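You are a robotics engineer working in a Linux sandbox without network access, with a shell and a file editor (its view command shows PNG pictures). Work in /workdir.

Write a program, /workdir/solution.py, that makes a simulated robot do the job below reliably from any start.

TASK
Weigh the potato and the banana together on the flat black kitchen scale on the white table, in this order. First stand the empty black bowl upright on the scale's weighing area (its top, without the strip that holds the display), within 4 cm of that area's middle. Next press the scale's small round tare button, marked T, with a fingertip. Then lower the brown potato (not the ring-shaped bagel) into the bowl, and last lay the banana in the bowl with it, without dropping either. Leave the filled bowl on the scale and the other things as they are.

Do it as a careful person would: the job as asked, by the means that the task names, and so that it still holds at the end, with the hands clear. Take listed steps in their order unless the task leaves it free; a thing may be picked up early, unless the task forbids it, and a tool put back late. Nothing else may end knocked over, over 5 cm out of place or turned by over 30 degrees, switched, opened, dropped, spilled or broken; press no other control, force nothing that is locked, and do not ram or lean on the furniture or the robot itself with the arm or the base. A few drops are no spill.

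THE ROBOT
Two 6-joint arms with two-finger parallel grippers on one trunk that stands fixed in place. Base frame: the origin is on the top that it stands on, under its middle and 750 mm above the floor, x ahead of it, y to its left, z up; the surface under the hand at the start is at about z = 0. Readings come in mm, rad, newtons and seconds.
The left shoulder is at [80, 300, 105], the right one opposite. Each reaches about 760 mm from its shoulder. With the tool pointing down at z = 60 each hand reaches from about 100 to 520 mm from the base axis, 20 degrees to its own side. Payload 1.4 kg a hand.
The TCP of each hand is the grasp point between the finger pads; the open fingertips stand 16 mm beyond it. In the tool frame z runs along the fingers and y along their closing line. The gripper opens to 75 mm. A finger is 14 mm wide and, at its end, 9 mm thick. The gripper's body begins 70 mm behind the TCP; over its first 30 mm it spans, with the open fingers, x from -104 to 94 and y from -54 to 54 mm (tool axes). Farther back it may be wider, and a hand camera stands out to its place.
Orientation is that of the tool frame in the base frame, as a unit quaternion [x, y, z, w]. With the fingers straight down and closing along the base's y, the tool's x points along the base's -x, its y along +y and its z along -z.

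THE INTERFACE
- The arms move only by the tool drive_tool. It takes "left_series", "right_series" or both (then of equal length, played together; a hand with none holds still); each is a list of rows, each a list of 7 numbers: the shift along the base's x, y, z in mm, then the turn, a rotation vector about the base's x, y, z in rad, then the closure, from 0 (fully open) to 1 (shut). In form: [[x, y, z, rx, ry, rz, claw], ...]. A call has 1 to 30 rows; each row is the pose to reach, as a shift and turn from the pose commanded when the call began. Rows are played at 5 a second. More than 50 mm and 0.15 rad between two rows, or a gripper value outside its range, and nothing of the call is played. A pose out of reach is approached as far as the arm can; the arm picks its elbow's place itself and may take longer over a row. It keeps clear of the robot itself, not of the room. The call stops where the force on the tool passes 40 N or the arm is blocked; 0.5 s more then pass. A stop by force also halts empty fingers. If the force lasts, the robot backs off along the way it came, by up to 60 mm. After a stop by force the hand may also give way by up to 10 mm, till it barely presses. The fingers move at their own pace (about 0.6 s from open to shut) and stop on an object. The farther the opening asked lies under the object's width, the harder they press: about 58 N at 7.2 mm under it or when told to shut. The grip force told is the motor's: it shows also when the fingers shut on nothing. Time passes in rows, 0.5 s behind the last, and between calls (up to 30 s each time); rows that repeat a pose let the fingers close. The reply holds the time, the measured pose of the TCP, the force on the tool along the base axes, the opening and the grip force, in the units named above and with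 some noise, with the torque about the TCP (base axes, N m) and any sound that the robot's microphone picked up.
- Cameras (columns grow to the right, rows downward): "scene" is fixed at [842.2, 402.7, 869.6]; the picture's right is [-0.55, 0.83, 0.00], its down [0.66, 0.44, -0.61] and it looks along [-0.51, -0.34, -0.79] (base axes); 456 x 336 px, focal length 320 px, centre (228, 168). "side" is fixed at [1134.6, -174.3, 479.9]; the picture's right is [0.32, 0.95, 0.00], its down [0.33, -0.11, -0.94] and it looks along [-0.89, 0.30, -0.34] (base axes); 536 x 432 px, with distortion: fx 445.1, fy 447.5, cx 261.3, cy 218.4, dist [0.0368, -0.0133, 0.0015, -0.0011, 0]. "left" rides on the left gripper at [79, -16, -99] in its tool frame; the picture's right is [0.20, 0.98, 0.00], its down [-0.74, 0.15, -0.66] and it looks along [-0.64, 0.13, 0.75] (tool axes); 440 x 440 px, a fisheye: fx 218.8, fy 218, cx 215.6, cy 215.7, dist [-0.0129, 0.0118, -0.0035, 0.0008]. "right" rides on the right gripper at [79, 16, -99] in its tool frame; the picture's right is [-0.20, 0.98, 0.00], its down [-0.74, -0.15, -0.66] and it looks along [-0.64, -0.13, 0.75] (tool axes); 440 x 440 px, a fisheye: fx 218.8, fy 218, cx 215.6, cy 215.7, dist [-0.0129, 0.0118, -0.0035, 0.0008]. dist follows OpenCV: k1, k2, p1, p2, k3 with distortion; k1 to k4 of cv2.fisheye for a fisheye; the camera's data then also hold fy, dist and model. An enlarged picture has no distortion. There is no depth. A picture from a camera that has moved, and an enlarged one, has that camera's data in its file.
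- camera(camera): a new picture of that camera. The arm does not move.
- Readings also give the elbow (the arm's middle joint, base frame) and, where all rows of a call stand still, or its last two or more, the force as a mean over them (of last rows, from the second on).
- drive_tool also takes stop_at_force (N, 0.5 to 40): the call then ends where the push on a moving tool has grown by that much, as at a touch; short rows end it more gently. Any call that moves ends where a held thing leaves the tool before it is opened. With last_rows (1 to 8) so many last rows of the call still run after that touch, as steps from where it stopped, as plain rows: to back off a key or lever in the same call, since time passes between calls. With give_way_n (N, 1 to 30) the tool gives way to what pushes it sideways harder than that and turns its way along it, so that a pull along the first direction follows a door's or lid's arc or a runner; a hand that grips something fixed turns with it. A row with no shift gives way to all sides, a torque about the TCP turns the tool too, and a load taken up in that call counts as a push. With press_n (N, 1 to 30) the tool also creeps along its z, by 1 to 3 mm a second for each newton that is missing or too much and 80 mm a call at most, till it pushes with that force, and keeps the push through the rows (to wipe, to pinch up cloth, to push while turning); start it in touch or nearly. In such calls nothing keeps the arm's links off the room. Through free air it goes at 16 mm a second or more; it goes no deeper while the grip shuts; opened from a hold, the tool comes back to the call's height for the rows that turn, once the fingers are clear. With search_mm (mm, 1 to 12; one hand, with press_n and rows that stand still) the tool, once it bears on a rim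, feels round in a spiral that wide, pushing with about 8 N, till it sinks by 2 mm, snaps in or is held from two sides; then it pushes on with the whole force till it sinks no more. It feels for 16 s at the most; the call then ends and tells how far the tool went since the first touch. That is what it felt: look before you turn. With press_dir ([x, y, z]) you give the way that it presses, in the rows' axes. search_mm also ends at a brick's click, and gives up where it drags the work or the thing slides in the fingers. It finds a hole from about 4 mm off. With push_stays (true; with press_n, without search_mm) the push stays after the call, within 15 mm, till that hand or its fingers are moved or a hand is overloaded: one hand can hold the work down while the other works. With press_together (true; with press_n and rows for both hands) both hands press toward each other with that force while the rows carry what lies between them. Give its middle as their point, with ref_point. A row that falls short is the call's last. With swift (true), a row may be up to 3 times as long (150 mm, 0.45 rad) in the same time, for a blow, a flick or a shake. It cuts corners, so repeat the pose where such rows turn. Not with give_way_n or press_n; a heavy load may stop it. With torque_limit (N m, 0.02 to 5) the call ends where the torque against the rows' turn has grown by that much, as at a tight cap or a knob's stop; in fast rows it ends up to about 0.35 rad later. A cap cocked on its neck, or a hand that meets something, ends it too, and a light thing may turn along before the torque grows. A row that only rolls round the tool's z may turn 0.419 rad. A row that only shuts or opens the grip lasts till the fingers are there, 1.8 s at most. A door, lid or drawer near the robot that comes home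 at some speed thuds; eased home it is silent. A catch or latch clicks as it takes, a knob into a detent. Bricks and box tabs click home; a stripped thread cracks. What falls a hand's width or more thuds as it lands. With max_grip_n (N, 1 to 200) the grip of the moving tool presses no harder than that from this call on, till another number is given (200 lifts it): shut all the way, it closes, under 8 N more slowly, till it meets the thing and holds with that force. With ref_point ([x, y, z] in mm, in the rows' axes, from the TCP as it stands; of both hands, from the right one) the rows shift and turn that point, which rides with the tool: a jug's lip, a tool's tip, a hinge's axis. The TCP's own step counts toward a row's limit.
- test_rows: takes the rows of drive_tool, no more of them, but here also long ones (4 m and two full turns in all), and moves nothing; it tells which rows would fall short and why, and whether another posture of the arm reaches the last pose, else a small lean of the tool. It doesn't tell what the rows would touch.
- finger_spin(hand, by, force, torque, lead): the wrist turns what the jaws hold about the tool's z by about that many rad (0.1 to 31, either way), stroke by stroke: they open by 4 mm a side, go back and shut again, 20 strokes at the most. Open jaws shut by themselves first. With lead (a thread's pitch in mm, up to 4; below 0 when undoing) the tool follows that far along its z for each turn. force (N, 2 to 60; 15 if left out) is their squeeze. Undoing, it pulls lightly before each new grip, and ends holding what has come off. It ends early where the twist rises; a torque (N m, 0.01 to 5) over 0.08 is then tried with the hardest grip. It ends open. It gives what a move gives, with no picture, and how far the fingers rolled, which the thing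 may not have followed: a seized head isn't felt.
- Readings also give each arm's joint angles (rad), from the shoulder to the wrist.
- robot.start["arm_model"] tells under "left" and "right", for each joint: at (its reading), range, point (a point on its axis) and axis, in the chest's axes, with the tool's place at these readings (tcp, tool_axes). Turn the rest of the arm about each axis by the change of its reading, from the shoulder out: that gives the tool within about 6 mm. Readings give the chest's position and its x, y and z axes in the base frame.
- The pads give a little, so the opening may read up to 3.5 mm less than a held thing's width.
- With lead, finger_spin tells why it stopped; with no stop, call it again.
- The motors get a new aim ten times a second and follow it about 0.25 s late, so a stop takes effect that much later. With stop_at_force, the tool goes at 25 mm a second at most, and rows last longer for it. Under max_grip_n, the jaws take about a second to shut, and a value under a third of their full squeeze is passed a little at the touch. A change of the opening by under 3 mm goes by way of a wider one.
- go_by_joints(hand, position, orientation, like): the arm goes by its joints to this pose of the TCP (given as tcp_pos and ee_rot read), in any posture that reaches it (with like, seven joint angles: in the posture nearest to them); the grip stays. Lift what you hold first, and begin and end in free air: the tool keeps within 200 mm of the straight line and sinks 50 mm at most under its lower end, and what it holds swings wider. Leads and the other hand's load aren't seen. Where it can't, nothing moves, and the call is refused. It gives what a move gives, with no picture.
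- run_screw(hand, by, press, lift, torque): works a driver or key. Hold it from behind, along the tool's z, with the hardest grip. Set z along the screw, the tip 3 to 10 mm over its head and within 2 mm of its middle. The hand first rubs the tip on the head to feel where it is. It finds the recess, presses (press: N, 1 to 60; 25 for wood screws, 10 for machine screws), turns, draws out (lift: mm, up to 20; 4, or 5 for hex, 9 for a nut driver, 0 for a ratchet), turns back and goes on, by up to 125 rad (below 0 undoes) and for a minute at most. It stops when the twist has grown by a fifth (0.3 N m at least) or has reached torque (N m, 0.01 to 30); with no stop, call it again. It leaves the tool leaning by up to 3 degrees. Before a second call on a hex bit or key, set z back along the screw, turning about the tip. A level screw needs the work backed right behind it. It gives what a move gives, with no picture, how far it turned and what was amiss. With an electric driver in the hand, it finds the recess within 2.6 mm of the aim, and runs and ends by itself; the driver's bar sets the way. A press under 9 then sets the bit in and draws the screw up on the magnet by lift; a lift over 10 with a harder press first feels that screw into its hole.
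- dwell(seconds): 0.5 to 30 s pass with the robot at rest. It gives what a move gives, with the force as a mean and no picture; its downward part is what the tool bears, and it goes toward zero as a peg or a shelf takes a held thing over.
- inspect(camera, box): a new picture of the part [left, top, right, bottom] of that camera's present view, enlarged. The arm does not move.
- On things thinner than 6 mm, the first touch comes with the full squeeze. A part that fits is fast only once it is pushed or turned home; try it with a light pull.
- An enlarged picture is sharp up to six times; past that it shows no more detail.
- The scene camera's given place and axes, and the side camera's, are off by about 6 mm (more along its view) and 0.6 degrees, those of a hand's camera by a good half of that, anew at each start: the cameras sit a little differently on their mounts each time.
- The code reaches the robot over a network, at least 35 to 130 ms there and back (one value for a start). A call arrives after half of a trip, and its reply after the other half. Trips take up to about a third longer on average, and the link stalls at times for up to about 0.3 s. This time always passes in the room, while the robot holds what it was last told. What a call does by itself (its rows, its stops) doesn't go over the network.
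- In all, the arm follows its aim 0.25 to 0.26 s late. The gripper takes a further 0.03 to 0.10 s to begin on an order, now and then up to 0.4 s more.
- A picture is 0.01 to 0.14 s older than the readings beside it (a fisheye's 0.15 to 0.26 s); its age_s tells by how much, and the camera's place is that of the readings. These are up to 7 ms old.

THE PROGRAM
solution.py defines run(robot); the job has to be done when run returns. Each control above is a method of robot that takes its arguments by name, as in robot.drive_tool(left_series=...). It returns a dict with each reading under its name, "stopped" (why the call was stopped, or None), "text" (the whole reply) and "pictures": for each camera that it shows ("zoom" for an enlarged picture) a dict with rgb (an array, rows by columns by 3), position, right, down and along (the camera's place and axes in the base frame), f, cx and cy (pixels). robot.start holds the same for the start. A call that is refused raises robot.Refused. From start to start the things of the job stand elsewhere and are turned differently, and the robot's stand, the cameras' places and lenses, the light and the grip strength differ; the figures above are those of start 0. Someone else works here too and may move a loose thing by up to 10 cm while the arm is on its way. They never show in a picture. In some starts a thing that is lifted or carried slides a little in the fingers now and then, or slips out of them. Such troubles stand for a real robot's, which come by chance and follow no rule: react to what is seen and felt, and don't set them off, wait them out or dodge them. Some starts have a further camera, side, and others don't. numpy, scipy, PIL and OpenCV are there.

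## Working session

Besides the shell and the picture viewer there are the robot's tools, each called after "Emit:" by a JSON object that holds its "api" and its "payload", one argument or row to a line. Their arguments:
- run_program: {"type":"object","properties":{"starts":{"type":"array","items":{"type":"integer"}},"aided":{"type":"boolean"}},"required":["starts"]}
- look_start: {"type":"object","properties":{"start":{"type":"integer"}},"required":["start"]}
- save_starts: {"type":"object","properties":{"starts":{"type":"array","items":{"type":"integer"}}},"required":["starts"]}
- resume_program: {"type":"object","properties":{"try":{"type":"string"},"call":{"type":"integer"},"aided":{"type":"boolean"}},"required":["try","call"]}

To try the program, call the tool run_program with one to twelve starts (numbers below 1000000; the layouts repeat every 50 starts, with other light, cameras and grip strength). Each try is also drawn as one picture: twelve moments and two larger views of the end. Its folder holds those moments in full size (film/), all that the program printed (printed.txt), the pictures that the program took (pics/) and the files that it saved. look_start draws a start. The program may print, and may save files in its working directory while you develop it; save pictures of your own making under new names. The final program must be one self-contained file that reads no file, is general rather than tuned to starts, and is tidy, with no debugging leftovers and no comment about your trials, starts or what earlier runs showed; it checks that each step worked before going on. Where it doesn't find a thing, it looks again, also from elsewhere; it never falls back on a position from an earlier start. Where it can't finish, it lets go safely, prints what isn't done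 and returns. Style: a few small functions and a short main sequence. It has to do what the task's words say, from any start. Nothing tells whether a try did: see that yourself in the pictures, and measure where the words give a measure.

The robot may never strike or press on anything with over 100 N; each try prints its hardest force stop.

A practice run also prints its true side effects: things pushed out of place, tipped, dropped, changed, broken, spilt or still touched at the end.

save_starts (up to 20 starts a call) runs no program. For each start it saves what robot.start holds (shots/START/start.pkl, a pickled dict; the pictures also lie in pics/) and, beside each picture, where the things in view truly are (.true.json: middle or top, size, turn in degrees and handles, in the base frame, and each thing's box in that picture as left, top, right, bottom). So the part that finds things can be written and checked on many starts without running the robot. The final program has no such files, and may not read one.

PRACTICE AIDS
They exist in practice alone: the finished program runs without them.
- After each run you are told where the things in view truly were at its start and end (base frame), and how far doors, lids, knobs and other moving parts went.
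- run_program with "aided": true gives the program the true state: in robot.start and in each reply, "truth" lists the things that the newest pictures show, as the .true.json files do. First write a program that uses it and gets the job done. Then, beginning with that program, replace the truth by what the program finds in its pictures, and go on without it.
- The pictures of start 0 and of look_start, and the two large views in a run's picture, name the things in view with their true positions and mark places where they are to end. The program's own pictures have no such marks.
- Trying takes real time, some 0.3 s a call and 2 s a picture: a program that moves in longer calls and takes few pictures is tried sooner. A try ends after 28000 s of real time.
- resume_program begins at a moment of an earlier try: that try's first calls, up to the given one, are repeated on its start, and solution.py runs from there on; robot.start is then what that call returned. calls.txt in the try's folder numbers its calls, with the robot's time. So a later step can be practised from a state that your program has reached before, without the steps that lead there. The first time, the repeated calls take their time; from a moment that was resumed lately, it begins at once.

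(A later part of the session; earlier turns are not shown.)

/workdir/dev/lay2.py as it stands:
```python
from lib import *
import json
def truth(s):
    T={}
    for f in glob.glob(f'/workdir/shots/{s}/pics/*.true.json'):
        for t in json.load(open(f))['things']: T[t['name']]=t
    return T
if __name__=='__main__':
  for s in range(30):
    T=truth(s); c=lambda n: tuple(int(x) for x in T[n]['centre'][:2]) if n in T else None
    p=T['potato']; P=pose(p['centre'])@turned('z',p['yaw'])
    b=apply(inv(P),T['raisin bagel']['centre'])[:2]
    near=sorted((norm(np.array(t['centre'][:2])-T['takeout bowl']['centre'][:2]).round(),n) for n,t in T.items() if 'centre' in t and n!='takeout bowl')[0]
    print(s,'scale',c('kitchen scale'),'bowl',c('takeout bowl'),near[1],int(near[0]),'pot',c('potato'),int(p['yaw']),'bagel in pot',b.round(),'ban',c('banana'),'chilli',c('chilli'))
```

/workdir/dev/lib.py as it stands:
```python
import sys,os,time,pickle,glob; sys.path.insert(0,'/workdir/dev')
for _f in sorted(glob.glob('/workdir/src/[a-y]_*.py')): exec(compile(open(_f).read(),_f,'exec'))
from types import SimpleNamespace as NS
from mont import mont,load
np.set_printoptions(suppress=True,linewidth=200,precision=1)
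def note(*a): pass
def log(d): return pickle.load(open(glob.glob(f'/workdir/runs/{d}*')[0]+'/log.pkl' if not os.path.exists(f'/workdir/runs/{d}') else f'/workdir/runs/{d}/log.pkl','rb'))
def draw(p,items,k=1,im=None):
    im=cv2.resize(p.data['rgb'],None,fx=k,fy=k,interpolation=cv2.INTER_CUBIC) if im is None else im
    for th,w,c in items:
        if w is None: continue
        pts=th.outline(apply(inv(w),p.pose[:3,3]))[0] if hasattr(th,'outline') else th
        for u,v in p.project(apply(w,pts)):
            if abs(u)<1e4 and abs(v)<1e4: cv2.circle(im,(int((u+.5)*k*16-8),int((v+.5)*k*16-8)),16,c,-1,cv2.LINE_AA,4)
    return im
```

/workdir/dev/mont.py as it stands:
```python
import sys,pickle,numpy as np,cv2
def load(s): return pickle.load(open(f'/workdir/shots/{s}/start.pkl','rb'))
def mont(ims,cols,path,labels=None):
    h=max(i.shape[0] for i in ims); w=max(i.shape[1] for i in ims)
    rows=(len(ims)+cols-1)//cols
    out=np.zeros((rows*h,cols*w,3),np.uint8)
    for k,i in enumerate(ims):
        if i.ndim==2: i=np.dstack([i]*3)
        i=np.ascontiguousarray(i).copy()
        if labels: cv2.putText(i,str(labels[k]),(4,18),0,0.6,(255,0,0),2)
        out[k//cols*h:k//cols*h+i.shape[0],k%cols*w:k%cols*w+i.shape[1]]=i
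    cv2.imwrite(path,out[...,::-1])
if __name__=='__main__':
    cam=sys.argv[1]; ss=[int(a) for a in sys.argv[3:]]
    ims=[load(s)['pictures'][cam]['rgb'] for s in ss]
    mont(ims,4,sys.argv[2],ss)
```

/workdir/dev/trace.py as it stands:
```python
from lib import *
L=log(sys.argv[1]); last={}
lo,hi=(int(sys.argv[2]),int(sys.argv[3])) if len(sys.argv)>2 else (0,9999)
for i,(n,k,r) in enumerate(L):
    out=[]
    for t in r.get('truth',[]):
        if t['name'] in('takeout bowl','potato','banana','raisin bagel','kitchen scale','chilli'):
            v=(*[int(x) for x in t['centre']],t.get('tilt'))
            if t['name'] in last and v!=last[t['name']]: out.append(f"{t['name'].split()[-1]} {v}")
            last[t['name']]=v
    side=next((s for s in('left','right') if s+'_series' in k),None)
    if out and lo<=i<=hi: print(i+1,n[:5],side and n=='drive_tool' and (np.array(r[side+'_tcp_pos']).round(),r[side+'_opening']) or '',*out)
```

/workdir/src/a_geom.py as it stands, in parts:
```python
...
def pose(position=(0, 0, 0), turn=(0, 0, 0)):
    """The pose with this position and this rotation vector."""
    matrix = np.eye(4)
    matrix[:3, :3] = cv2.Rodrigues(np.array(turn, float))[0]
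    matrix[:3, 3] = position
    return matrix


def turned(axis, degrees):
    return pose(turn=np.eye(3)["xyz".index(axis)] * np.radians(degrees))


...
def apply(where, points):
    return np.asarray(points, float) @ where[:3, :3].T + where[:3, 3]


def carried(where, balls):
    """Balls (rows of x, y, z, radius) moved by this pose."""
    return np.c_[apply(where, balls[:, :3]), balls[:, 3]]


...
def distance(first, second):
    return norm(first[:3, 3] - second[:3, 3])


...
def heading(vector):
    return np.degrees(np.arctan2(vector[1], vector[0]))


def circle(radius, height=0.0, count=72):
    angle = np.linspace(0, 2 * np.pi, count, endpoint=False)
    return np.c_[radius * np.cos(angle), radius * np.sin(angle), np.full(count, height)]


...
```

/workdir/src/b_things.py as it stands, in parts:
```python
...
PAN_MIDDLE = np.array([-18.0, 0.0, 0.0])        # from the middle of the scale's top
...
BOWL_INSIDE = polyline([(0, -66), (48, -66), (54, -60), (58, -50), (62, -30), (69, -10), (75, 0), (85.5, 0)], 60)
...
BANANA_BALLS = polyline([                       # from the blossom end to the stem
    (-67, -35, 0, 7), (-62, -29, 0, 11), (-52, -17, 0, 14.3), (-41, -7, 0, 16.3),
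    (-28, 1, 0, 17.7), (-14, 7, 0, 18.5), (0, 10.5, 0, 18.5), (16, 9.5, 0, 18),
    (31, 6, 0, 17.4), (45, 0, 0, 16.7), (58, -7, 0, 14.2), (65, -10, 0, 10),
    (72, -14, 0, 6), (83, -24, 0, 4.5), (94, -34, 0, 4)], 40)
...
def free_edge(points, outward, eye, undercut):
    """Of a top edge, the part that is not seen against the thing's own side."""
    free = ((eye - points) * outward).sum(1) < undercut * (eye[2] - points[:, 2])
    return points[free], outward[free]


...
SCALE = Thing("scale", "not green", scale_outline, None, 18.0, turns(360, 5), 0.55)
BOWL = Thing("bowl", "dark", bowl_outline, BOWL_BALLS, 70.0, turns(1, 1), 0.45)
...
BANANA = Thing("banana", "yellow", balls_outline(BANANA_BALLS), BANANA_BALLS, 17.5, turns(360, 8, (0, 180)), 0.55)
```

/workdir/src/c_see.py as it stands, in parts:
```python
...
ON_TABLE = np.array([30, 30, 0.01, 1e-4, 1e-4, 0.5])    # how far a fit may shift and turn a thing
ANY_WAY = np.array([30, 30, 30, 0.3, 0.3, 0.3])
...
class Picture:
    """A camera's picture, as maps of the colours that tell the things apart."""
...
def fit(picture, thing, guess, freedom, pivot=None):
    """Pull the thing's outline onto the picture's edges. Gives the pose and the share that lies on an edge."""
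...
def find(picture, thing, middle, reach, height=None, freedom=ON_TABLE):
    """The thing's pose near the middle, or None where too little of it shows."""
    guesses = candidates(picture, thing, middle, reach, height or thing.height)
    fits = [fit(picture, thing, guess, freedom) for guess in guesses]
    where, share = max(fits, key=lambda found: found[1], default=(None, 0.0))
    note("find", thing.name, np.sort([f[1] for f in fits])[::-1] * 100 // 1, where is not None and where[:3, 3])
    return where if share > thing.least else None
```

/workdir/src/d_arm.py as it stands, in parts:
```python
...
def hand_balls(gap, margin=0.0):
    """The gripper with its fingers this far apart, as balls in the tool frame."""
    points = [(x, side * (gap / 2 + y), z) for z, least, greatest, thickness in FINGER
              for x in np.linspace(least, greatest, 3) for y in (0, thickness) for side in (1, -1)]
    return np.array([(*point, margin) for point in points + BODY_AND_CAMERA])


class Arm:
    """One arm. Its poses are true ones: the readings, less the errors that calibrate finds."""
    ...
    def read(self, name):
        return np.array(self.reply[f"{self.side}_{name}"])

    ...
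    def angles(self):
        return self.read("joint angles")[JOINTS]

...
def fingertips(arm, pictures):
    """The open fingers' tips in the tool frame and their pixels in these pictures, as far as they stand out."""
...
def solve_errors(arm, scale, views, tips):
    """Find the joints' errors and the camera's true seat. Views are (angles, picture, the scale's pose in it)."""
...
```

```bash
cd /workdir && tail -4 runs/008_start1/notes.txt | cut -c1-200; cd dev; python3 - <<'E'
from lib import *
L=log('008_start1')
for n,k,r in L[-5:]:
    if n=='drive_tool': print(np.array(k.get('right_series',[[0]])[-1]),len(k.get('right_series',[])),r['right_tcp_pos'],np.degrees(r['right_joint angles']),[l for l in r['text'].split('\n') if 'reach' in l])
E
cd ..; for s in 4 6 8; do echo == $s; grep -E "passes.*short|in hand|gripped|!!|seen|calib|placed" runs/008_start$s/notes.txt | cut -c1-150 | awk '/passes/{n++; if(n>3) next} {print}'; done
```

```text
[14] find scale [68. 68. 68. 32.] [427.7  44.7  15.3]
[14] calib left 2 0.39 [-0.2 -0.1 -0.2 -3.1  0.4  1.6] [-19.6  11.4] [ 81.2 -19.5 -99.6]
[20] find scale [75. 46. 36. 32.] [424.2  39.4  24.9]
[23] find scale [69. 47. 41. 36.] [431.4  34.3  24.3]
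[-7.8 42.1 -7.4 -0.3 -0.3  0.9  0. ] 11 [459.5, 74.9, 116.7] [42.9 57.5  0.  22.5 71.9 89.2  0.3] []
[-38.2  12.4   2.5  -0.4  -0.2   0.9   0. ] 11 [441.9, 78.9, 113.2] [ 46.6  59.3   0.   18.9  77.2  89.9 -22.9] ["right hand out of reach, approached as far as the arm can: row 5 (row 5: the arm can't take that pose from this posture; short by 2.0 mm and 0.052 rad)"]
[ 0.   0.  39.2  0.1 -0.1  0.   0. ] 3 [441.0, 78.5, 155.3] [ 46.8  43.8   0.   40.6  62.8  90.6 -23. ] []
[-176.  -523.4   -5.4    0.1    0.7   -1.8    0. ] 20 [265.4, -444.0, 148.5] [-35.    4.7   0.   94.2  80.6  90.2   0.2] []
== 4
[15] calib left 2 0.50 [ 0.1 -0.6  0.9 -1.6  2.   2.6] [-19.5  -4.3] [  77.8  -10.8 -100. ]
[24] calib right 2 0.51 [-0.6  0.1  0.3 -0.3 -1.7  5.4] [-12.   -8.1] [  80.1   18.6 -102. ]
[33] seen [-7.4  2.4 -0. ] [ 0.  0. -0.]
[38] gripped 11.0 23.0
[40] in hand 0.41 [-5.   1.1  4.2] [-1.1  0.6  0. ] 10.4
[45] placed bowl [395.9 -26.1  89.4]
[59]    !! drive_tool None ['heard: click']
[77] seen [-1.4 -4.2 -0. ] [-0.  -0.  -0.4]
[81] gripped 59.0 26.1
[83] in hand 0.80 [-1.4 -1.2  1.6] [ 0. -0. -0.] 59.0
[86] in hand 0.84 [ 0.5 -0.3  1.7] [ 0. -0.  0.] 59.0
[92] placed potato [412.4 -30.9  48.9]
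[106] seen [-6.8 -1.2 -0. ] [-0.   0.  -0.4]
[112] gripped 28.9 21.6
[114] in hand 0.93 [ 1.8 -0.2  5.6] [-6.2 -2.3 -2.2] 27.7
[117] in hand 0.96 [ 0.6 -0.1 -1.4] [ 1.6  0.7 -0.8] 26.7
[122] placed banana [418.5  16.   76.7]
== 6
[14] calib left 2 0.33 [-0.1  0.6 -0.4  0.4  0.2  0.2] [ 11.6 -13.5] [  82.3  -16.  -101.1]
[23] calib right 2 0.38 [-0.   0.2  0.2 -0.6  0.6  0.5] [  9.9 -15.5] [  80.2   18.7 -100.9]
[33] seen [ 2.3 -7.  -0. ] [-0.  0.  0.]
[37] gripped 10.5 23.7
[39] in hand 0.67 [-7.9 -2.2  2.6] [-0.8 -1.2  0. ] 10.4
[46] placed bowl [259.5  11.4  89.7]
[57] passes left 7 left hand would fall short: row 3, 4, 5, 6 (row 3: the arm would meet the other arm; short by 74.0 mm and 0.436 rad; no clear postu
[58] passes left 5 left hand would fall short: row 2, 3, 4 (row 2: the arm would meet the other arm; short by 85.0 mm and 0.279 rad; no clear posture 
[59] passes left 5 left hand would fall short: row 2, 3, 4 (row 2: the arm would meet the other arm; short by 105.0 mm and 0.401 rad; no clear posture
[67]    !! drive_tool stopped in row 6 (right hand): the force on the tool changed by as much as was asked; the commanded pose now lies on the row's l
[85] seen [ 1.8  3.  -0. ] [ 0.   0.  -2.4]
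[88] gripped 59.3 22.1
[90] in hand 0.88 [-0.7  1.6  1. ] [-0.  0.  0.] 59.3
[93] in hand 0.82 [ 0.5 -0.1 -0.2] [ 0. -0. -0.] 59.3
[97] placed potato [253.9  -1.7  48.5]
[111] seen [ 2.8 -3.3 -0. ] [ 0.  0. -1.]
[116] gripped 29.8 20.8
[118] in hand 0.73 [-1.5 -1.4  4.9] [ 3.1 -1.8  1.2] 29.2
[123] in hand 0.75 [ 1.3  0.7 -1.6] [-0.9  1.4 -0.5] 28.1
[127] placed banana [302.9  15.7  75.9]
== 8
[14] calib left 2 0.26 [ 0.9  0.2 -0.6 -2.5 -0.9 -2.4] [-7.2 -5.8] [ 80.6 -18.4 -99.8]
[23] calib right 0 0.31 [ 0.2 -0.5  0.4 -0.8  1.4 -0.4] [-2.3 -6.6] [ 82.9  22.6 -99.3]
[33] seen [-4.5 -3.5 -0. ] [-0.  0. -0.]
[38] gripped 11.2 26.0
[40] in hand 0.59 [-6.4 -0.9  3.6] [-0.3 -0.7 -0. ] 11.2
[45] placed bowl [250.2 115.6  89.7]
[53] passes left 7 left hand would fall short: row 3, 4, 5, 6 (row 3: the arm would meet the other arm; short by 62.0 mm and 0.524 rad; another postur
[54] passes left 7 left hand would fall short: row 3, 4, 5, 6 (row 3: the arm would meet the other arm; short by 65.0 mm and 0.593 rad; another postur
[55] passes left 5 left hand would fall short: row 2, 3, 4 (row 2: the arm would meet the other arm; short by 84.0 mm and 0.419 rad; no clear posture 
[104]    !! drive_tool stopped in row 7 (right hand): the force on the tool changed by as much as was asked; the commanded pose now lies on the row's 
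[121] seen [ 1.1  0.1 -0. ] [ 0.  -0.   1.5]
[125] gripped 59.2 22.6
[127] in hand 0.89 [-1.2 -1.1  0.9] [-0. -0.  0.] 59.2
[131] in hand 0.87 [ 0.7  0.3 -0.6] [-0.  0. -0.] 59.2
[134]    !! drive_tool stopped in row 6 (left hand): the force on the tool changed by as much as was asked; the commanded pose now lies on the row's l
[135]    !! drive_tool stopped in row 3 (left hand): the force on the tool changed by as much as was asked; the commanded pose now lies on the row's l
[135] placed potato [236.5 104.2  58.5]
[148] seen [-2.5 -6.1 -0. ] [-0.   0.  -1.7]
[153] gripped 30.3 19.8
[155] in hand 0.66 [-3.4 -2.6  5.4] [ 7.5 -1.1  2.1] 29.8
[158] in hand 0.60 [ 2.6 -2.  -1.5] [2.5 1.4 0.6] 29.0
[162] placed banana [275.3  67.5  76.2]
```

```bash
cd /workdir; grep -h "right hand): the" runs/008_start[68]/notes.txt | sed 's/the force.*got//' ; grep -hE "pressed|press " runs/008_start[468]/notes.txt; cd dev; python3 trace.py 008_start8 36 50;  python3 trace.py 008_start8 130 170; echo; python3 trace.py 008_start4 90 130; python3 - <<'E'
from lib import *
ims=[];lab=[]
for s in(4,6,8):
  L=log(f'008_start{s}')
  for i,(n,k,r) in enumerate(L):
    if n=='inspect':
        p=r['pictures']['zoom']; ims.append(cv2.resize(p['rgb'],(380,380*p['rgb'].shape[0]//p['rgb'].shape[1]),interpolation=cv2.INTER_AREA)[:330]); lab.append(f'{s} {i+1}')
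mont(ims,4,'../view/a.png',lab)
E
```

```text
[67]    !! drive_tool stopped in row 6 (right hand):  ['heard: click']
[104]    !! drive_tool stopped in row 7 (right hand):  ['heard: click']
[53] press left 32.01 [506.4  38.6  37.5] [  6.3 -30.8 -47.6] -30.83
[57] scale at press 0.51 [-2.9 -2.1 -0. ]
[59] pressed False [-0.9 -0.8 -0.9] [4.8 0.4 8.4]
[61] press right 19.02 [143.9 -50.7  37.9] [  7.4  22.  -52.1] 87.68
[65] scale at press 0.54 [ 3.   2.7 -0. ]
[67] pressed True [ 0.4 -0.2 -0.4] [-0.6 -1.4  3.3]
[98] press right 19.58 [134.2  56.9  37.9] [  2.4  11.6 -55.8] 108.64
[102] scale at press 0.47 [ 3.2 -1.1 -0. ]
[104] pressed True [ 0.5  0.8 -0.2] [-0.5 -1.2  2.4]
38 drive (array([ 337., -170.,   52.]), 11.2) bowl (403, -142, 35, 0)
39 drive (array([ 337., -169.,   81.]), 11.2) bowl (403, -142, 64, 0)
41 drive (array([ 336., -169.,  106.]), 11.2) bowl (402, -142, 89, 0)
42 drive (array([178.,  96., 107.]), 11.2) bowl (242, 127, 86, 1)
43 drive (array([179.,  95.,  94.]), 11.2) bowl (243, 125, 74, 1)
44 drive (array([181.,  95.,  72.]), 11.2) bowl (245, 125, 53, 1)
45 drive (array([182.,  96.,  71.]), 11.1) bowl (246, 126, 54, 2)
46 drive (array([180.,  95.,  68.]), 41.0) bowl (246, 126, 53, 0)
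132 drive (array([238., 124.,  78.]), 59.2) potato (234, 115, 79, 24)
133 drive (array([239., 123.,  75.]), 59.2) potato (235, 115, 77, 24)
134 drive (array([236., 122.,  58.]), 59.2) bowl (248, 125, 62, 11) potato (233, 114, 59, 23)
135 drive (array([237., 123.,  57.]), 59.2) bowl (249, 124, 61, 11)
136 drive (array([236., 122.,  57.]), 68.2) bowl (253, 108, 53, 0) potato (242, 98, 46, 7)
137 drive (array([235., 127.,  85.]), 68.2) potato (240, 98, 46, 10)
153 drive (array([422.,  34.,  19.]), 30.3) banana (445, 38, 17, None)
154 drive (array([422.,  34.,  46.]), 29.8) banana (445, 37, 43, None)
156 drive (array([421.,  34., 126.]), 29.0) banana (445, 37, 124, None)
157 drive (array([264.,  67., 170.]), 29.0) banana (268, 81, 155, None)
159 drive (array([262.,  69., 174.]), 29.0) banana (267, 82, 159, None)
160 drive (array([262.,  69., 117.]), 29.0) banana (268, 82, 102, None)
161 drive (array([264.,  69., 116.]), 29.0) banana (269, 82, 101, None)
162 drive (array([265.,  67.,  92.]), 29.0) banana (271, 81, 77, None)
163 drive (array([265.,  65.,  92.]), 38.1) bowl (255, 107, 53, 0) banana (276, 79, 63, None)
164 drive (array([263.,  77., 119.]), 38.1) banana (277, 80, 62, None)

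91 drive (array([425., -28.,  53.]), 59.0) bowl (413, -24, 53, 0) potato (420, -30, 48, 10)
92 drive (array([427., -26.,  54.]), 59.0) bowl (414, -24, 53, 0) potato (422, -28, 50, 11)
93 drive (array([427., -25.,  53.]), 67.7) bowl (422, -18, 53, 0) potato (431, -23, 46, 9)
94 drive (array([422., -29.,  81.]), 67.7) potato (431, -23, 46, 10)
112 drive (array([226.,  74.,  22.]), 28.9) banana (205, 59, 17, None)
113 drive (array([225.,  74.,  51.]), 27.7) banana (205, 59, 44, None)
115 drive (array([225.,  73., 133.]), 27.4) banana (205, 58, 126, None)
116 drive (array([452.,  27., 169.]), 26.7) banana (432, 14, 154, None)
118 drive (array([454.,  28., 169.]), 26.6) banana (436, 16, 153, None)
119 drive (array([452.,  29., 114.]), 26.6) banana (434, 18, 97, None)
120 drive (array([455.,  28., 117.]), 26.6) banana (436, 15, 100, None)
121 drive (array([454.,  29.,  95.]), 26.6) bowl (423, -18, 53, 0) potato (432, -23, 46, 11) banana (435, 17, 79, None)
122 drive (array([455.,  27.,  95.]), 26.6) bowl (424, -19, 53, 0) potato (433, -23, 46, 11) banana (436, 16, 79, None)
123 drive (array([454.,  27.,  95.]), 35.5) bowl (427, -17, 53, 0) potato (437, -24, 46, 10) banana (433, 19, 66, None)
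124 drive (array([436.,  20., 114.]), 35.5) potato (437, -25, 46, 10) banana (432, 19, 65, None)
125 drive (array([436.,  19., 123.]), 35.5) potato (437, -26, 46, 10) banana (430, 18, 64, None)
126 drive (array([436.,  19., 143.]), 35.5) banana (429, 18, 63, None)
127 drive (array([436.,  20., 142.]), 74.7) banana (429, 18, 62, None)
```

View /workdir/view/a.png

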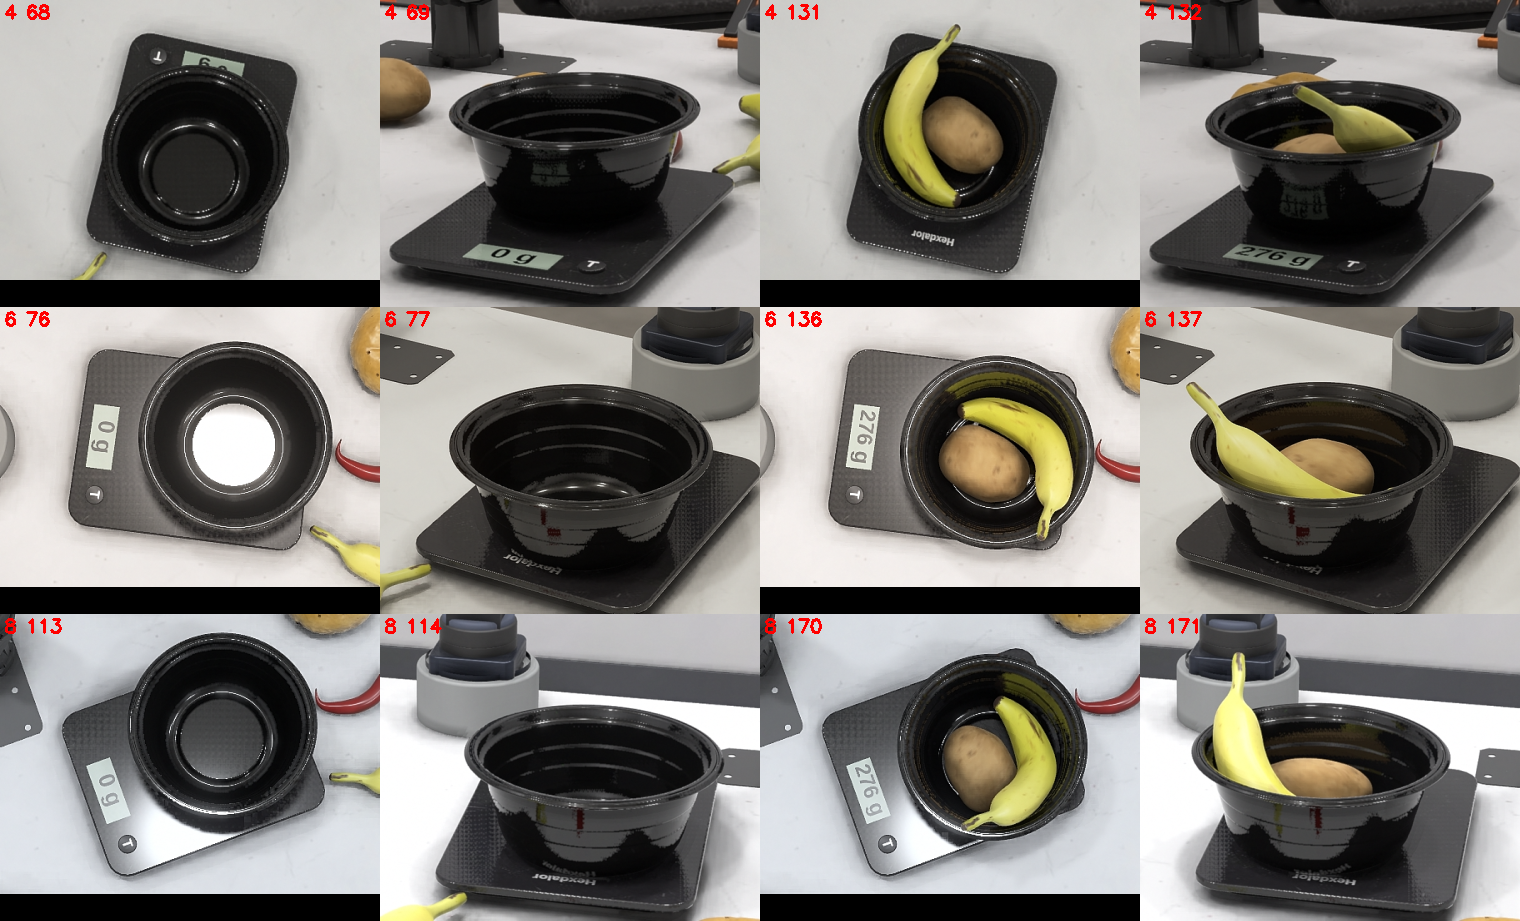

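```bash
cd /workdir/dev && cat > ban.py <<'E'
from lib import *
def T(r): return {t['name']:t for t in r.get('truth',[])}
def kabsch(A,B):
    a,b=A.mean(0),B.mean(0); R=Rotation.align_vectors(B-b,A-a)[0].as_matrix(); M=np.eye(4); M[:3,:3]=R; M[:3,3]=b-R@a; return M
def pts(t): return np.array(t['corners']+[t['centre']])
# banana model frame relative to its truth corners in the plain layout
C0=np.array([[144,52,18],[304,98,16],[263,128,14],[143,90,13],[205,108,16.]])
F0=pose((205-.6,108,16.5))@turned('z',float(os.environ.get('YAW',16)))
def bpose(t): return kabsch(apply(inv(F0),C0),pts(t))
def describe(B,bowl):
    W=inv(pose((*bowl['centre'][:2],88)))@B
    a=heading(W[:3,3]); W=turned('z',-a)@W
    e=Rotation.from_matrix(W[:3,:3]).as_euler('ZYX',degrees=True)
    P=carried(W,BANANA_BALLS); d=np.hypot(norm(P[:,None,:2],axis=2)-BOWL_INSIDE[:,0],P[:,2:3]-BOWL_INSIDE[:,1]).min(1)-P[:,3]
    return W,'r %.0f z %.0f ypr %s blossom r %.0f z %.0f gaps %s'%(W[0,3],W[2,3],e.round(),norm(P[0,:2]),P[0,2],d[::3].round().astype(int))
if __name__=='__main__':
  for d in sys.argv[1:]:
    L=log(d); ns=open(glob.glob(f'/workdir/runs/{d}*')[0]+'/notes.txt').read().split('\n')
    i=[int(l[1:l.index(']')]) for l in ns if 'placed banana' in l][-1]-1
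    for j in (i,len(L)-1):
        S={}
        for n,k,r in L[:j+1]: S.update(T(r))
        B=bpose(S['banana']); print(d,j,describe(B,S['takeout bowl'])[1],'res %.0f'%abs(apply(B@inv(F0),C0)-pts(S['banana'])).max())
E
python3 - <<'E'
from lib import *
from lay2 import truth
for s in (0,1,3,5,7,10):
    st=load(s); P=Picture(st['pictures']['scene']); sc=find(P,SCALE,(330,0),300); b=find(P,BANANA,(330,0),300); t=truth(s)
    W=pose((*t['kitchen scale']['centre'][:2],18))@inv(sc)@b; print(W[:2,3]-t['banana']['centre'][:2],round(heading(W[:3,0]),1),W[2,2].round(),end=' | ')
E
```

```text
[-10.    1.8] 13.4 1.0 | [-3.2  1.3] 10.8 1.0 | [1.9 2.9] 10.3 1.0 | [-2.8  0.5] 11.4 1.0 | [-0.7  2.9] 10.5 1.0 | [-4.6 -0.6] 12.1 1.0 | 
```

```bash
cd /workdir/dev && sed -i "s/205-.6,108,16.5/204,109,16.5/; s/'YAW',16/'YAW',11/" ban.py && python3 ban.py 007_start0 008_start4 008_start6 008_start8; cat > pot.py <<'E'
from ban import *
for d in sys.argv[1:]:
    L=log(d); ns=open(glob.glob(f'/workdir/runs/{d}*')[0]+'/notes.txt').read().split('\n')
    g=lambda key:[l for l in ns if key in l]
    num=lambda l:np.array(l[l.rindex('[')+1:l.rindex(']')].split(),float)
    lp=g('placed potato')[-1]; i=int(lp[1:lp.index(']')])-1
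    bowl=num([l for l in g('find bowl') if int(l[1:l.index(']')])<i][-1])
    S={}
    for n,k,r in L[:i-3]: S.update(T(r))
    b0=np.array(S['takeout bowl']['centre'])
    for n,k,r in L[:i+1]: S.update(T(r))
    side=[s for s in('left','right') if s+'_series' in L[i][1]][0]; r=L[i][2]
    tool=pose(r[side+'_tcp_pos'],Rotation.from_quat(r[side+'_ee_rot']).as_rotvec())
    off=np.r_[S['potato']['centre'][:2]-b0[:2]]
    print(d,'believed off',(num(lp)-bowl)[:2],'true off',off,'tool x',tool[:3,0]*57,'y',tool[:3,1]*57,'z',tool[:3,2]*57,'bowl moved',S['takeout bowl']['centre']-b0)
    tool[:3,3]=[*off,S['potato']['centre'][2]-88]
    for gap in(59,68):
        P=carried(tool,hand_balls(gap))[:108]; dd=np.hypot(norm(P[:,None,:2],axis=2)-BOWL_INSIDE[:,0],P[:,2:3]-BOWL_INSIDE[:,1]).min(1)
        rr=np.interp(P[:,2],BOWL_INSIDE[20:-8,1],BOWL_INSIDE[20:-8,0]); dd*=np.where((norm(P[:,:2],axis=1)>rr)&(P[:,2]<0),-1,1)
        print('    gap',gap,'clearance by level',dd.reshape(9,12).min(1))
E
python3 pot.py 007_start0 008_start4 008_start6 008_start8
```

```text
007_start0 139 r 34 z -7 ypr [-76. -24.  19.] blossom r 48 z -44 gaps [ 4  5  7  8  9  9  8  7  5  2  3 12 15 21] res 7
007_start0 147 r 36 z -25 ypr [-81. -31. -17.] blossom r 57 z -51 gaps [-6 -4  0  1  1  0 -2 -2 -2 -1  2 11 19 28] res 7
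008_start4 121 r 39 z -7 ypr [-68. -24.  19.] blossom r 43 z -44 gaps [ 9 10 10  9  8  6  4  2  0 -2  2 12 17 24] res 6
008_start4 131 r 36 z -24 ypr [-83. -32. -14.] blossom r 57 z -52 gaps [-6 -4 -1  1  1 -1 -2 -1 -1  0  3 13 20 28] res 7
008_start6 126 r 36 z -6 ypr [-133.   19.   29.] blossom r 93 z -0 gaps [  1 -11 -11  -5   1   7  12  16  17  15  12  10   4  -2] res 68
008_start6 136 r 33 z -12 ypr [-150.  -13.   36.] blossom r 90 z -46 gaps [ 24   8  -4 -16  -6   4  15  25  31  29  24  19   9  -3] res 73
008_start8 161 r 35 z -9 ypr [-79. -26.  22.] blossom r 48 z -50 gaps [ 3  4  5  6  7  7  7  7  6  4  4 12 15 20] res 10
008_start8 170 r 36 z -24 ypr [-83. -31. -13.] blossom r 57 z -52 gaps [-7 -4 -1  1  1  0 -2 -1 -1  0  3 12 19 27] res 8
007_start0 believed off [14.1 -4.1] true off [18.  4.] tool x [-15.9 -49.7 -22.9] y [-54.   18.2  -1.8] z [  8.9  21.2 -52.2] bowl moved [4. 2. 0.]
    gap 59 clearance by level [3.9 3.3 3.6 4.2 3.7 3.3 2.9 2.5 7.9]
    gap 68 clearance by level [-0.6 -0.9 -0.7  0.4 -0.5 -1.1 -1.3  1.   8. ]
008_start4 believed off [14.2 -5.3] true off [15. -2.] tool x [-17.8 -53.4  -9. ] y [-53.2  19.   -7.8] z [ 10.4   6.  -55.7] bowl moved [7. 2. 0.]
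    gap 59 clearance by level [ 6.8  6.3  6.8  7.4  8.3 10.2 13.8 12.  22.2]
    gap 68 clearance by level [ 2.8  2.3  2.7  3.7  4.7  7.2 10.5 10.8 18.4]
008_start6 believed off [ -6.4 -14.9] true off [-10. -15.] tool x [-50.5  24.1 -10.8] y [25.5 50.5 -6.6] z [  6.8 -10.7 -55.6] bowl moved [ 1. -6.  0.]
    gap 59 clearance by level [ 3.3  3.3  3.3  3.   3.5  4.3  6.7 10.7 17.8]
    gap 68 clearance by level [-0.9 -1.  -1.4 -1.1 -0.8  1.   3.6 10.3 18. ]
008_start8 believed off [-12.  -11.2] true off [-20. -15.] tool x [-41.2  38.9  -6.4] y [39.2 41.4 -0.4] z [  4.4  -4.7 -56.6] bowl moved [-4. -5.  8.]
    gap 59 clearance by level [ 0.8 -1.6 -2.1 -2.3 -2.4 -0.2  9.4 17.2 25. ]
    gap 68 clearance by level [-4.3 -5.9 -6.3 -6.3 -6.  -0.4  9.5 17.2 25.3]
```

```bash
cd /workdir/dev && cat >> lib.py <<'E'
def replay(d):
    """calibrated hand pictures of a run: list of NS(i,side,pic,tool,truth,opening); frame maps true -> own coordinates"""
    c=f'/workdir/runs/{d}/looks.pkl'; L=log(d)
    ns=open(f'/workdir/runs/{d}/notes.txt').read().split('\n'); ix=lambda l:int(l[1:l.index(']')])-1
    cal={l.split()[2]:ix(l) for l in ns if ' calib ' in l}
    S=find(Picture(L[ix(ns[0])][2]['pictures']['scene']),SCALE,(330,0),560)
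    arms={h:Arm(NS(start=L[0][2]),h) for h in cal}; pics={h:[] for h in cal}; out=[]; state={}
    for i,(n,k,r) in enumerate(L):
        state.update({t['name']:t for t in r.get('truth',[])})
        for h,A in arms.items():
            if h+'_series' in k and n=='drive_tool': A.reply=r
            if n=='camera' and k['camera']==h:
                p=Picture(r['pictures'][h]); p.pose=A.tool()@A.mount
                if i<=cal[h]:
                    pics[h].append((A.angles(),p))
                    if i==cal[h]:
                        V=[(q,p,find(p,SCALE,S[:3,3],60,freedom=ANY_WAY)) for q,p in pics[h][1:]]
                        A.cal=[p for q,p in pics[h]]; A.mount0=A.mount
                        A.errors,A.mount,_=solve_errors(A,S,[v for v in V if v[2] is not None],fingertips(A,A.cal))
                else: out.append(NS(i=i+1,side=h,pic=p,tool=A.tool(),truth=dict(state),opening=A.read('opening')))
    frame=None
    if 'kitchen scale pan' in state:
        t=state['kitchen scale pan']; frame=S@pose(PAN_MIDDLE)@inv(pose(t['top'])@turned('z',t['yaw']-90))
    return NS(looks=out,frame=frame,scale=S,arms=arms,log=L,notes=ns)
E
cat > rim.py <<'E'
from lib import *
import lib
R=[replay(d) for d in('007_start0','008_start4','008_start6','008_start8')]
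pickle.dump(None,open('/tmp/x','wb'))
for rad,z in((85.5,-3),(84.5,-3),(84,-2),(85,-5),(83.5,-4)):
    B=BOWL._replace(outline=lambda eye:free_edge(circle(rad,z),circle(1),eye,0.35)); lib.BOWL=B
    E=[];Sh=[]
    for r in R:
        for l in r.looks:
            t=l.truth['takeout bowl']
            if l.opening<70 or t['tilt']>0: continue
            g=r.frame@pose((*t['centre'][:2],t['centre'][2]+35))
            if distance(g,l.tool)>150: continue
            w,sh=fit(l.pic,B,g,np.array([30,30,30,1e-4,1e-4,0]))
            if sh>.4: v=g[:3,3]-l.pic.pose[:3,3]; E.append((w-g)[:3,3]@v/norm(v)); Sh.append(sh)
    print(rad,z,'range err',np.array(E),'mean %.1f share %.2f'%(np.mean(E),np.mean(Sh)))
lib.BOWL=BOWL
for r in R:
    for l in r.looks:
        t=l.truth['takeout bowl']; g=r.frame@pose((*t['centre'][:2],88))
        if 20<l.opening<70 and norm((l.tool-g)[:2,3])<90:
            w,sh=fit(l.pic,BOWL,pose((5,-4,0))@g,ON_TABLE); f='potato' if l.opening>50 else 'banana'
            c=inv(l.tool)@r.frame@pose(l.truth[f]['centre'])
            print(l.i,l.side,f,'bowl fit - true',(w-g)[:2,3],'share %.2f'%sh,'true fruit in believed tool frame',c[:3,3], 'with bowl correction',apply(inv(l.tool),(r.frame@pose(l.truth[f]['centre'])+w-g)[:3,3]))
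E
python3 rim.py
```

```text
85.5 -3 range err [-2.  -1.2 -1.  -1.8 -0.7 -1.4 -0.2 -3.4 -1.8 -0.8 -1.2  2.1 -0.7 -0.4  0.6  4.8  5.5 -1.  -0.8] mean -0.3 share 0.74
84.5 -3 range err [-4.6 -3.8 -3.5 -4.3 -2.8 -3.4 -2.2 -5.9 -3.7 -2.9 -3.2 -0.6 -2.8 -2.6 -1.5  2.1  3.3 -3.2 -3. ] mean -2.6 share 0.74
84 -2 range err [-5.2 -4.4 -4.2 -5.  -3.  -3.6 -2.4 -6.7 -3.9 -3.2 -3.5 -1.4 -3.1 -2.9 -1.8  1.2  3.  -3.5 -3.3] mean -3.0 share 0.74
85 -5 range err [-4.6 -3.9 -3.6 -4.4 -3.4 -3.8 -2.8 -5.7 -4.3 -3.4 -3.7 -0.3 -3.4 -3.1 -2.   2.5  2.9 -3.8 -3.6] mean -2.9 share 0.74
83.5 -4 range err [-7.8 -7.  -6.8 -7.6 -5.6 -6.  -5.  -9.1 -6.4 -5.8 -5.9 -3.8 -5.8 -5.6 -4.5 -1.1  0.5 -6.3 -6.1] mean -5.6 share 0.74
106 right potato bowl fit - true [-1.4 -1. ] share 0.49 true fruit in believed tool frame [-2.8 -0.8  1.3] with bowl correction [-1.6  0.3  0.7]
112 right potato bowl fit - true [-3.1 -2. ] share 0.42 true fruit in believed tool frame [-3.6 -2.1  1.9] with bowl correction [-1.2  0.3  0.7]
135 left banana bowl fit - true [1.  1.4] share 0.53 true fruit in believed tool frame [ 21.3 -15.5  -2.8] with bowl correction [ 20.6 -14.2  -1.8]
141 left banana bowl fit - true [18.8  3. ] share 0.32 true fruit in believed tool frame [ 22.  -14.5   0.2] with bowl correction [  6.7 -16.4  11.4]
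86 right potato bowl fit - true [-0.4 -1.1] share 0.54 true fruit in believed tool frame [-2.8  1.   1.4] with bowl correction [-1.6  0.8  1.2]
117 left banana bowl fit - true [1.1 1.7] share 0.42 true fruit in believed tool frame [ 20.7 -15.2   3.2] with bowl correction [ 20.3 -13.5   4.2]
93 left potato bowl fit - true [ 1.5 -0.2] share 0.50 true fruit in believed tool frame [-2.  -0.8  1.1] with bowl correction [-3.4 -0.3  1.3]
123 right banana bowl fit - true [ 1.7 -0.3] share 0.43 true fruit in believed tool frame [-24.9  14.7  13.4] with bowl correction [-23.8  13.5  14.2]
131 left potato bowl fit - true [ 0.  -0.7] share 0.50 true fruit in believed tool frame [ 1.1 -0.7 -0.3] with bowl correction [ 0.6 -1.1 -0.3]
158 left banana bowl fit - true [ 0.2 -0.3] share 0.43 true fruit in believed tool frame [-23.1  13.1  11.6] with bowl correction [-23.   12.7  11.7]
```

```bash
cd /workdir; ls; ls src dev; wc -l src/*.py; cat src/a_geom.py src/b_things.py
```

```text
__pycache__
dev
pics
runs
shots
solution.py
src
start0
view
dev:
ban.py
base.py
build.sh
ed.py
harness.py
kin.py
lay.py
lay2.py
lib.py
mont.py
nest.py
nest2.py
pnp.py
pot.py
rim.py
t1.py
t2.py
t3.py
t4.py
tcal.py
tcal2.py
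tg.py
tplan.py
trace.py
tscene.py
x1.py

src:
a_geom.py
b_things.py
c_see.py
d_arm.py
e_plan.py
f_steps.py
   79 src/a_geom.py
   72 src/b_things.py
  121 src/c_see.py
  248 src/d_arm.py
  140 src/e_plan.py
  267 src/f_steps.py
  927 total
"""Weigh a potato and a banana together in a bowl on a kitchen scale.

Lengths are in mm, poses are 4 x 4 matrices in the robot's base frame.
"""
import itertools
from collections import namedtuple

import cv2
import numpy as np
from numpy.linalg import inv, norm
from scipy.ndimage import map_coordinates
from scipy.optimize import least_squares
from scipy.spatial.transform import Rotation


class Trouble(Exception):
    """A step could not be done."""


# ---------------------------------------------------------------- geometry

def pose(position=(0, 0, 0), turn=(0, 0, 0)):
    """The pose with this position and this rotation vector."""
    matrix = np.eye(4)
    matrix[:3, :3] = cv2.Rodrigues(np.array(turn, float))[0]
    matrix[:3, 3] = position
    return matrix


def turned(axis, degrees):
    return pose(turn=np.eye(3)["xyz".index(axis)] * np.radians(degrees))


def raised(where, height):
    return pose((0, 0, height)) @ where


def apply(where, points):
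    return np.asarray(points, float) @ where[:3, :3].T + where[:3, 3]


def carried(where, balls):
    """Balls (rows of x, y, z, radius) moved by this pose."""
    return np.c_[apply(where, balls[:, :3]), balls[:, 3]]


def bottom(balls):
    return np.min(balls[:, 2] - balls[:, 3])


def distance(first, second):
    return norm(first[:3, 3] - second[:3, 3])


def difference(goal, start):
    """The shift and the turn, in base axes, that lead from start to goal."""
    turn = Rotation.from_matrix(goal[:3, :3] @ start[:3, :3].T).as_rotvec()
    return np.r_[goal[:3, 3] - start[:3, 3], turn]


def nudged(start, step):
    """The inverse of difference."""
    return pose(start[:3, 3] + step[:3], step[3:]) @ pose(-start[:3, 3]) @ start


def heading(vector):
    return np.degrees(np.arctan2(vector[1], vector[0]))


def circle(radius, height=0.0, count=72):
    angle = np.linspace(0, 2 * np.pi, count, endpoint=False)
    return np.c_[radius * np.cos(angle), radius * np.sin(angle), np.full(count, height)]


def polyline(corners, count):
    """Evenly spaced rows along the line through these rows."""
    corners = np.array(corners, float)
    run = np.r_[0, np.cumsum(norm(np.diff(corners[:, :2], axis=0), axis=1))]
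    return np.column_stack([np.interp(np.linspace(0, run[-1], count), run, c) for c in corners.T])


# ---------------------------------------------------------------- the things

# All in the thing's own frame: outline(eye) gives the points of its outline as
# seen from the eye and the outward direction at each; balls make up its body;
# turns are the ways it may lie. least is the share of the outline that must show.
Thing = namedtuple("Thing", "name colour outline balls height turns least")

PAN_MIDDLE = np.array([-18.0, 0.0, 0.0])        # from the middle of the scale's top
DISPLAY_MIDDLE = np.array([86.0, 0.0, 0.0])
BUTTON_TOP = np.array([86.0, 55.0, 3.0])
BOWL_RADIUS = 85.5
BOWL_INSIDE = polyline([(0, -66), (48, -66), (54, -60), (58, -50), (62, -30), (69, -10), (75, 0), (85.5, 0)], 60)
BOWL_BALLS = np.c_[np.r_[circle(50, -70, 16), circle(BOWL_RADIUS, 0, 16)], np.zeros(32)]
POTATO_BALLS = np.c_[circle(1, 0, 16) * [18.5, 6.5, 0], np.full(16, 24.0)]
BANANA_BALLS = polyline([                       # from the blossom end to the stem
    (-67, -35, 0, 7), (-62, -29, 0, 11), (-52, -17, 0, 14.3), (-41, -7, 0, 16.3),
    (-28, 1, 0, 17.7), (-14, 7, 0, 18.5), (0, 10.5, 0, 18.5), (16, 9.5, 0, 18),
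    (31, 6, 0, 17.4), (45, 0, 0, 16.7), (58, -7, 0, 14.2), (65, -10, 0, 10),
    (72, -14, 0, 6), (83, -24, 0, 4.5), (94, -34, 0, 4)], 40)


def box_outline(length, width, corner, count):
    spread = np.linspace(-1, 1, count)
    rows = [(x, s * width / 2, 0, 0, s, 0) for x in spread * (length / 2 - corner) for s in (1, -1)]
    rows += [(s * length / 2, y, 0, s, 0, 0) for y in spread * (width / 2 - corner) for s in (1, -1)]
    return np.hsplit(np.array(rows), 2)


def free_edge(points, outward, eye, undercut):
    """Of a top edge, the part that is not seen against the thing's own side."""
    free = ((eye - points) * outward).sum(1) < undercut * (eye[2] - points[:, 2])
    return points[free], outward[free]


def scale_outline(eye):
    edge, outward = free_edge(*box_outline(220, 170, 24, 18), eye, 0.03)
    window, inward = box_outline(24, 60, 4, 8)
    return np.r_[edge, window + DISPLAY_MIDDLE], np.r_[outward, -inward]


def bowl_outline(eye):
    return free_edge(circle(BOWL_RADIUS, -3), circle(1), eye, 0.35)


def balls_outline(balls):
    def outline(eye):
        sight = balls[:, :3] - eye
        reach = norm(sight, axis=1, keepdims=True)
        sight, sine = sight / reach, np.minimum(balls[:, 3:] / reach, 0.99)
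        first = np.cross(sight, [0.6, 0.8, 0.01])
        first /= norm(first, axis=1, keepdims=True)
        ring = circle(1, 0, 40)[:, :, None, None]
        outward = ring[:, 0] * first + ring[:, 1] * np.cross(sight, first)
        rays = sight * np.sqrt(1 - sine ** 2) + outward * sine
        depth = (np.arcsin(sine.T) - np.arccos(np.clip(rays @ sight.T, -1, 1))) * reach.T
        seen = depth.max(-1) < 0.1
        points, outward = (eye + rays * reach * np.sqrt(1 - sine ** 2))[seen], outward[seen]
        once = np.unique(np.floor(points / 5), axis=0, return_index=True)[1]
        return points[once], outward[once]
    return outline


def turns(span, step, flips=(0,)):
    return [turned("z", yaw) @ turned("x", flip) for yaw in range(0, span, step) for flip in flips]


SCALE = Thing("scale", "not green", scale_outline, None, 18.0, turns(360, 5), 0.55)
BOWL = Thing("bowl", "dark", bowl_outline, BOWL_BALLS, 70.0, turns(1, 1), 0.45)
POTATO = Thing("potato", "brown", balls_outline(POTATO_BALLS), POTATO_BALLS, 24.0, turns(180, 15), 0.68)
BANANA = Thing("banana", "yellow", balls_outline(BANANA_BALLS), BANANA_BALLS, 17.5, turns(360, 8, (0, 180)), 0.55)
```

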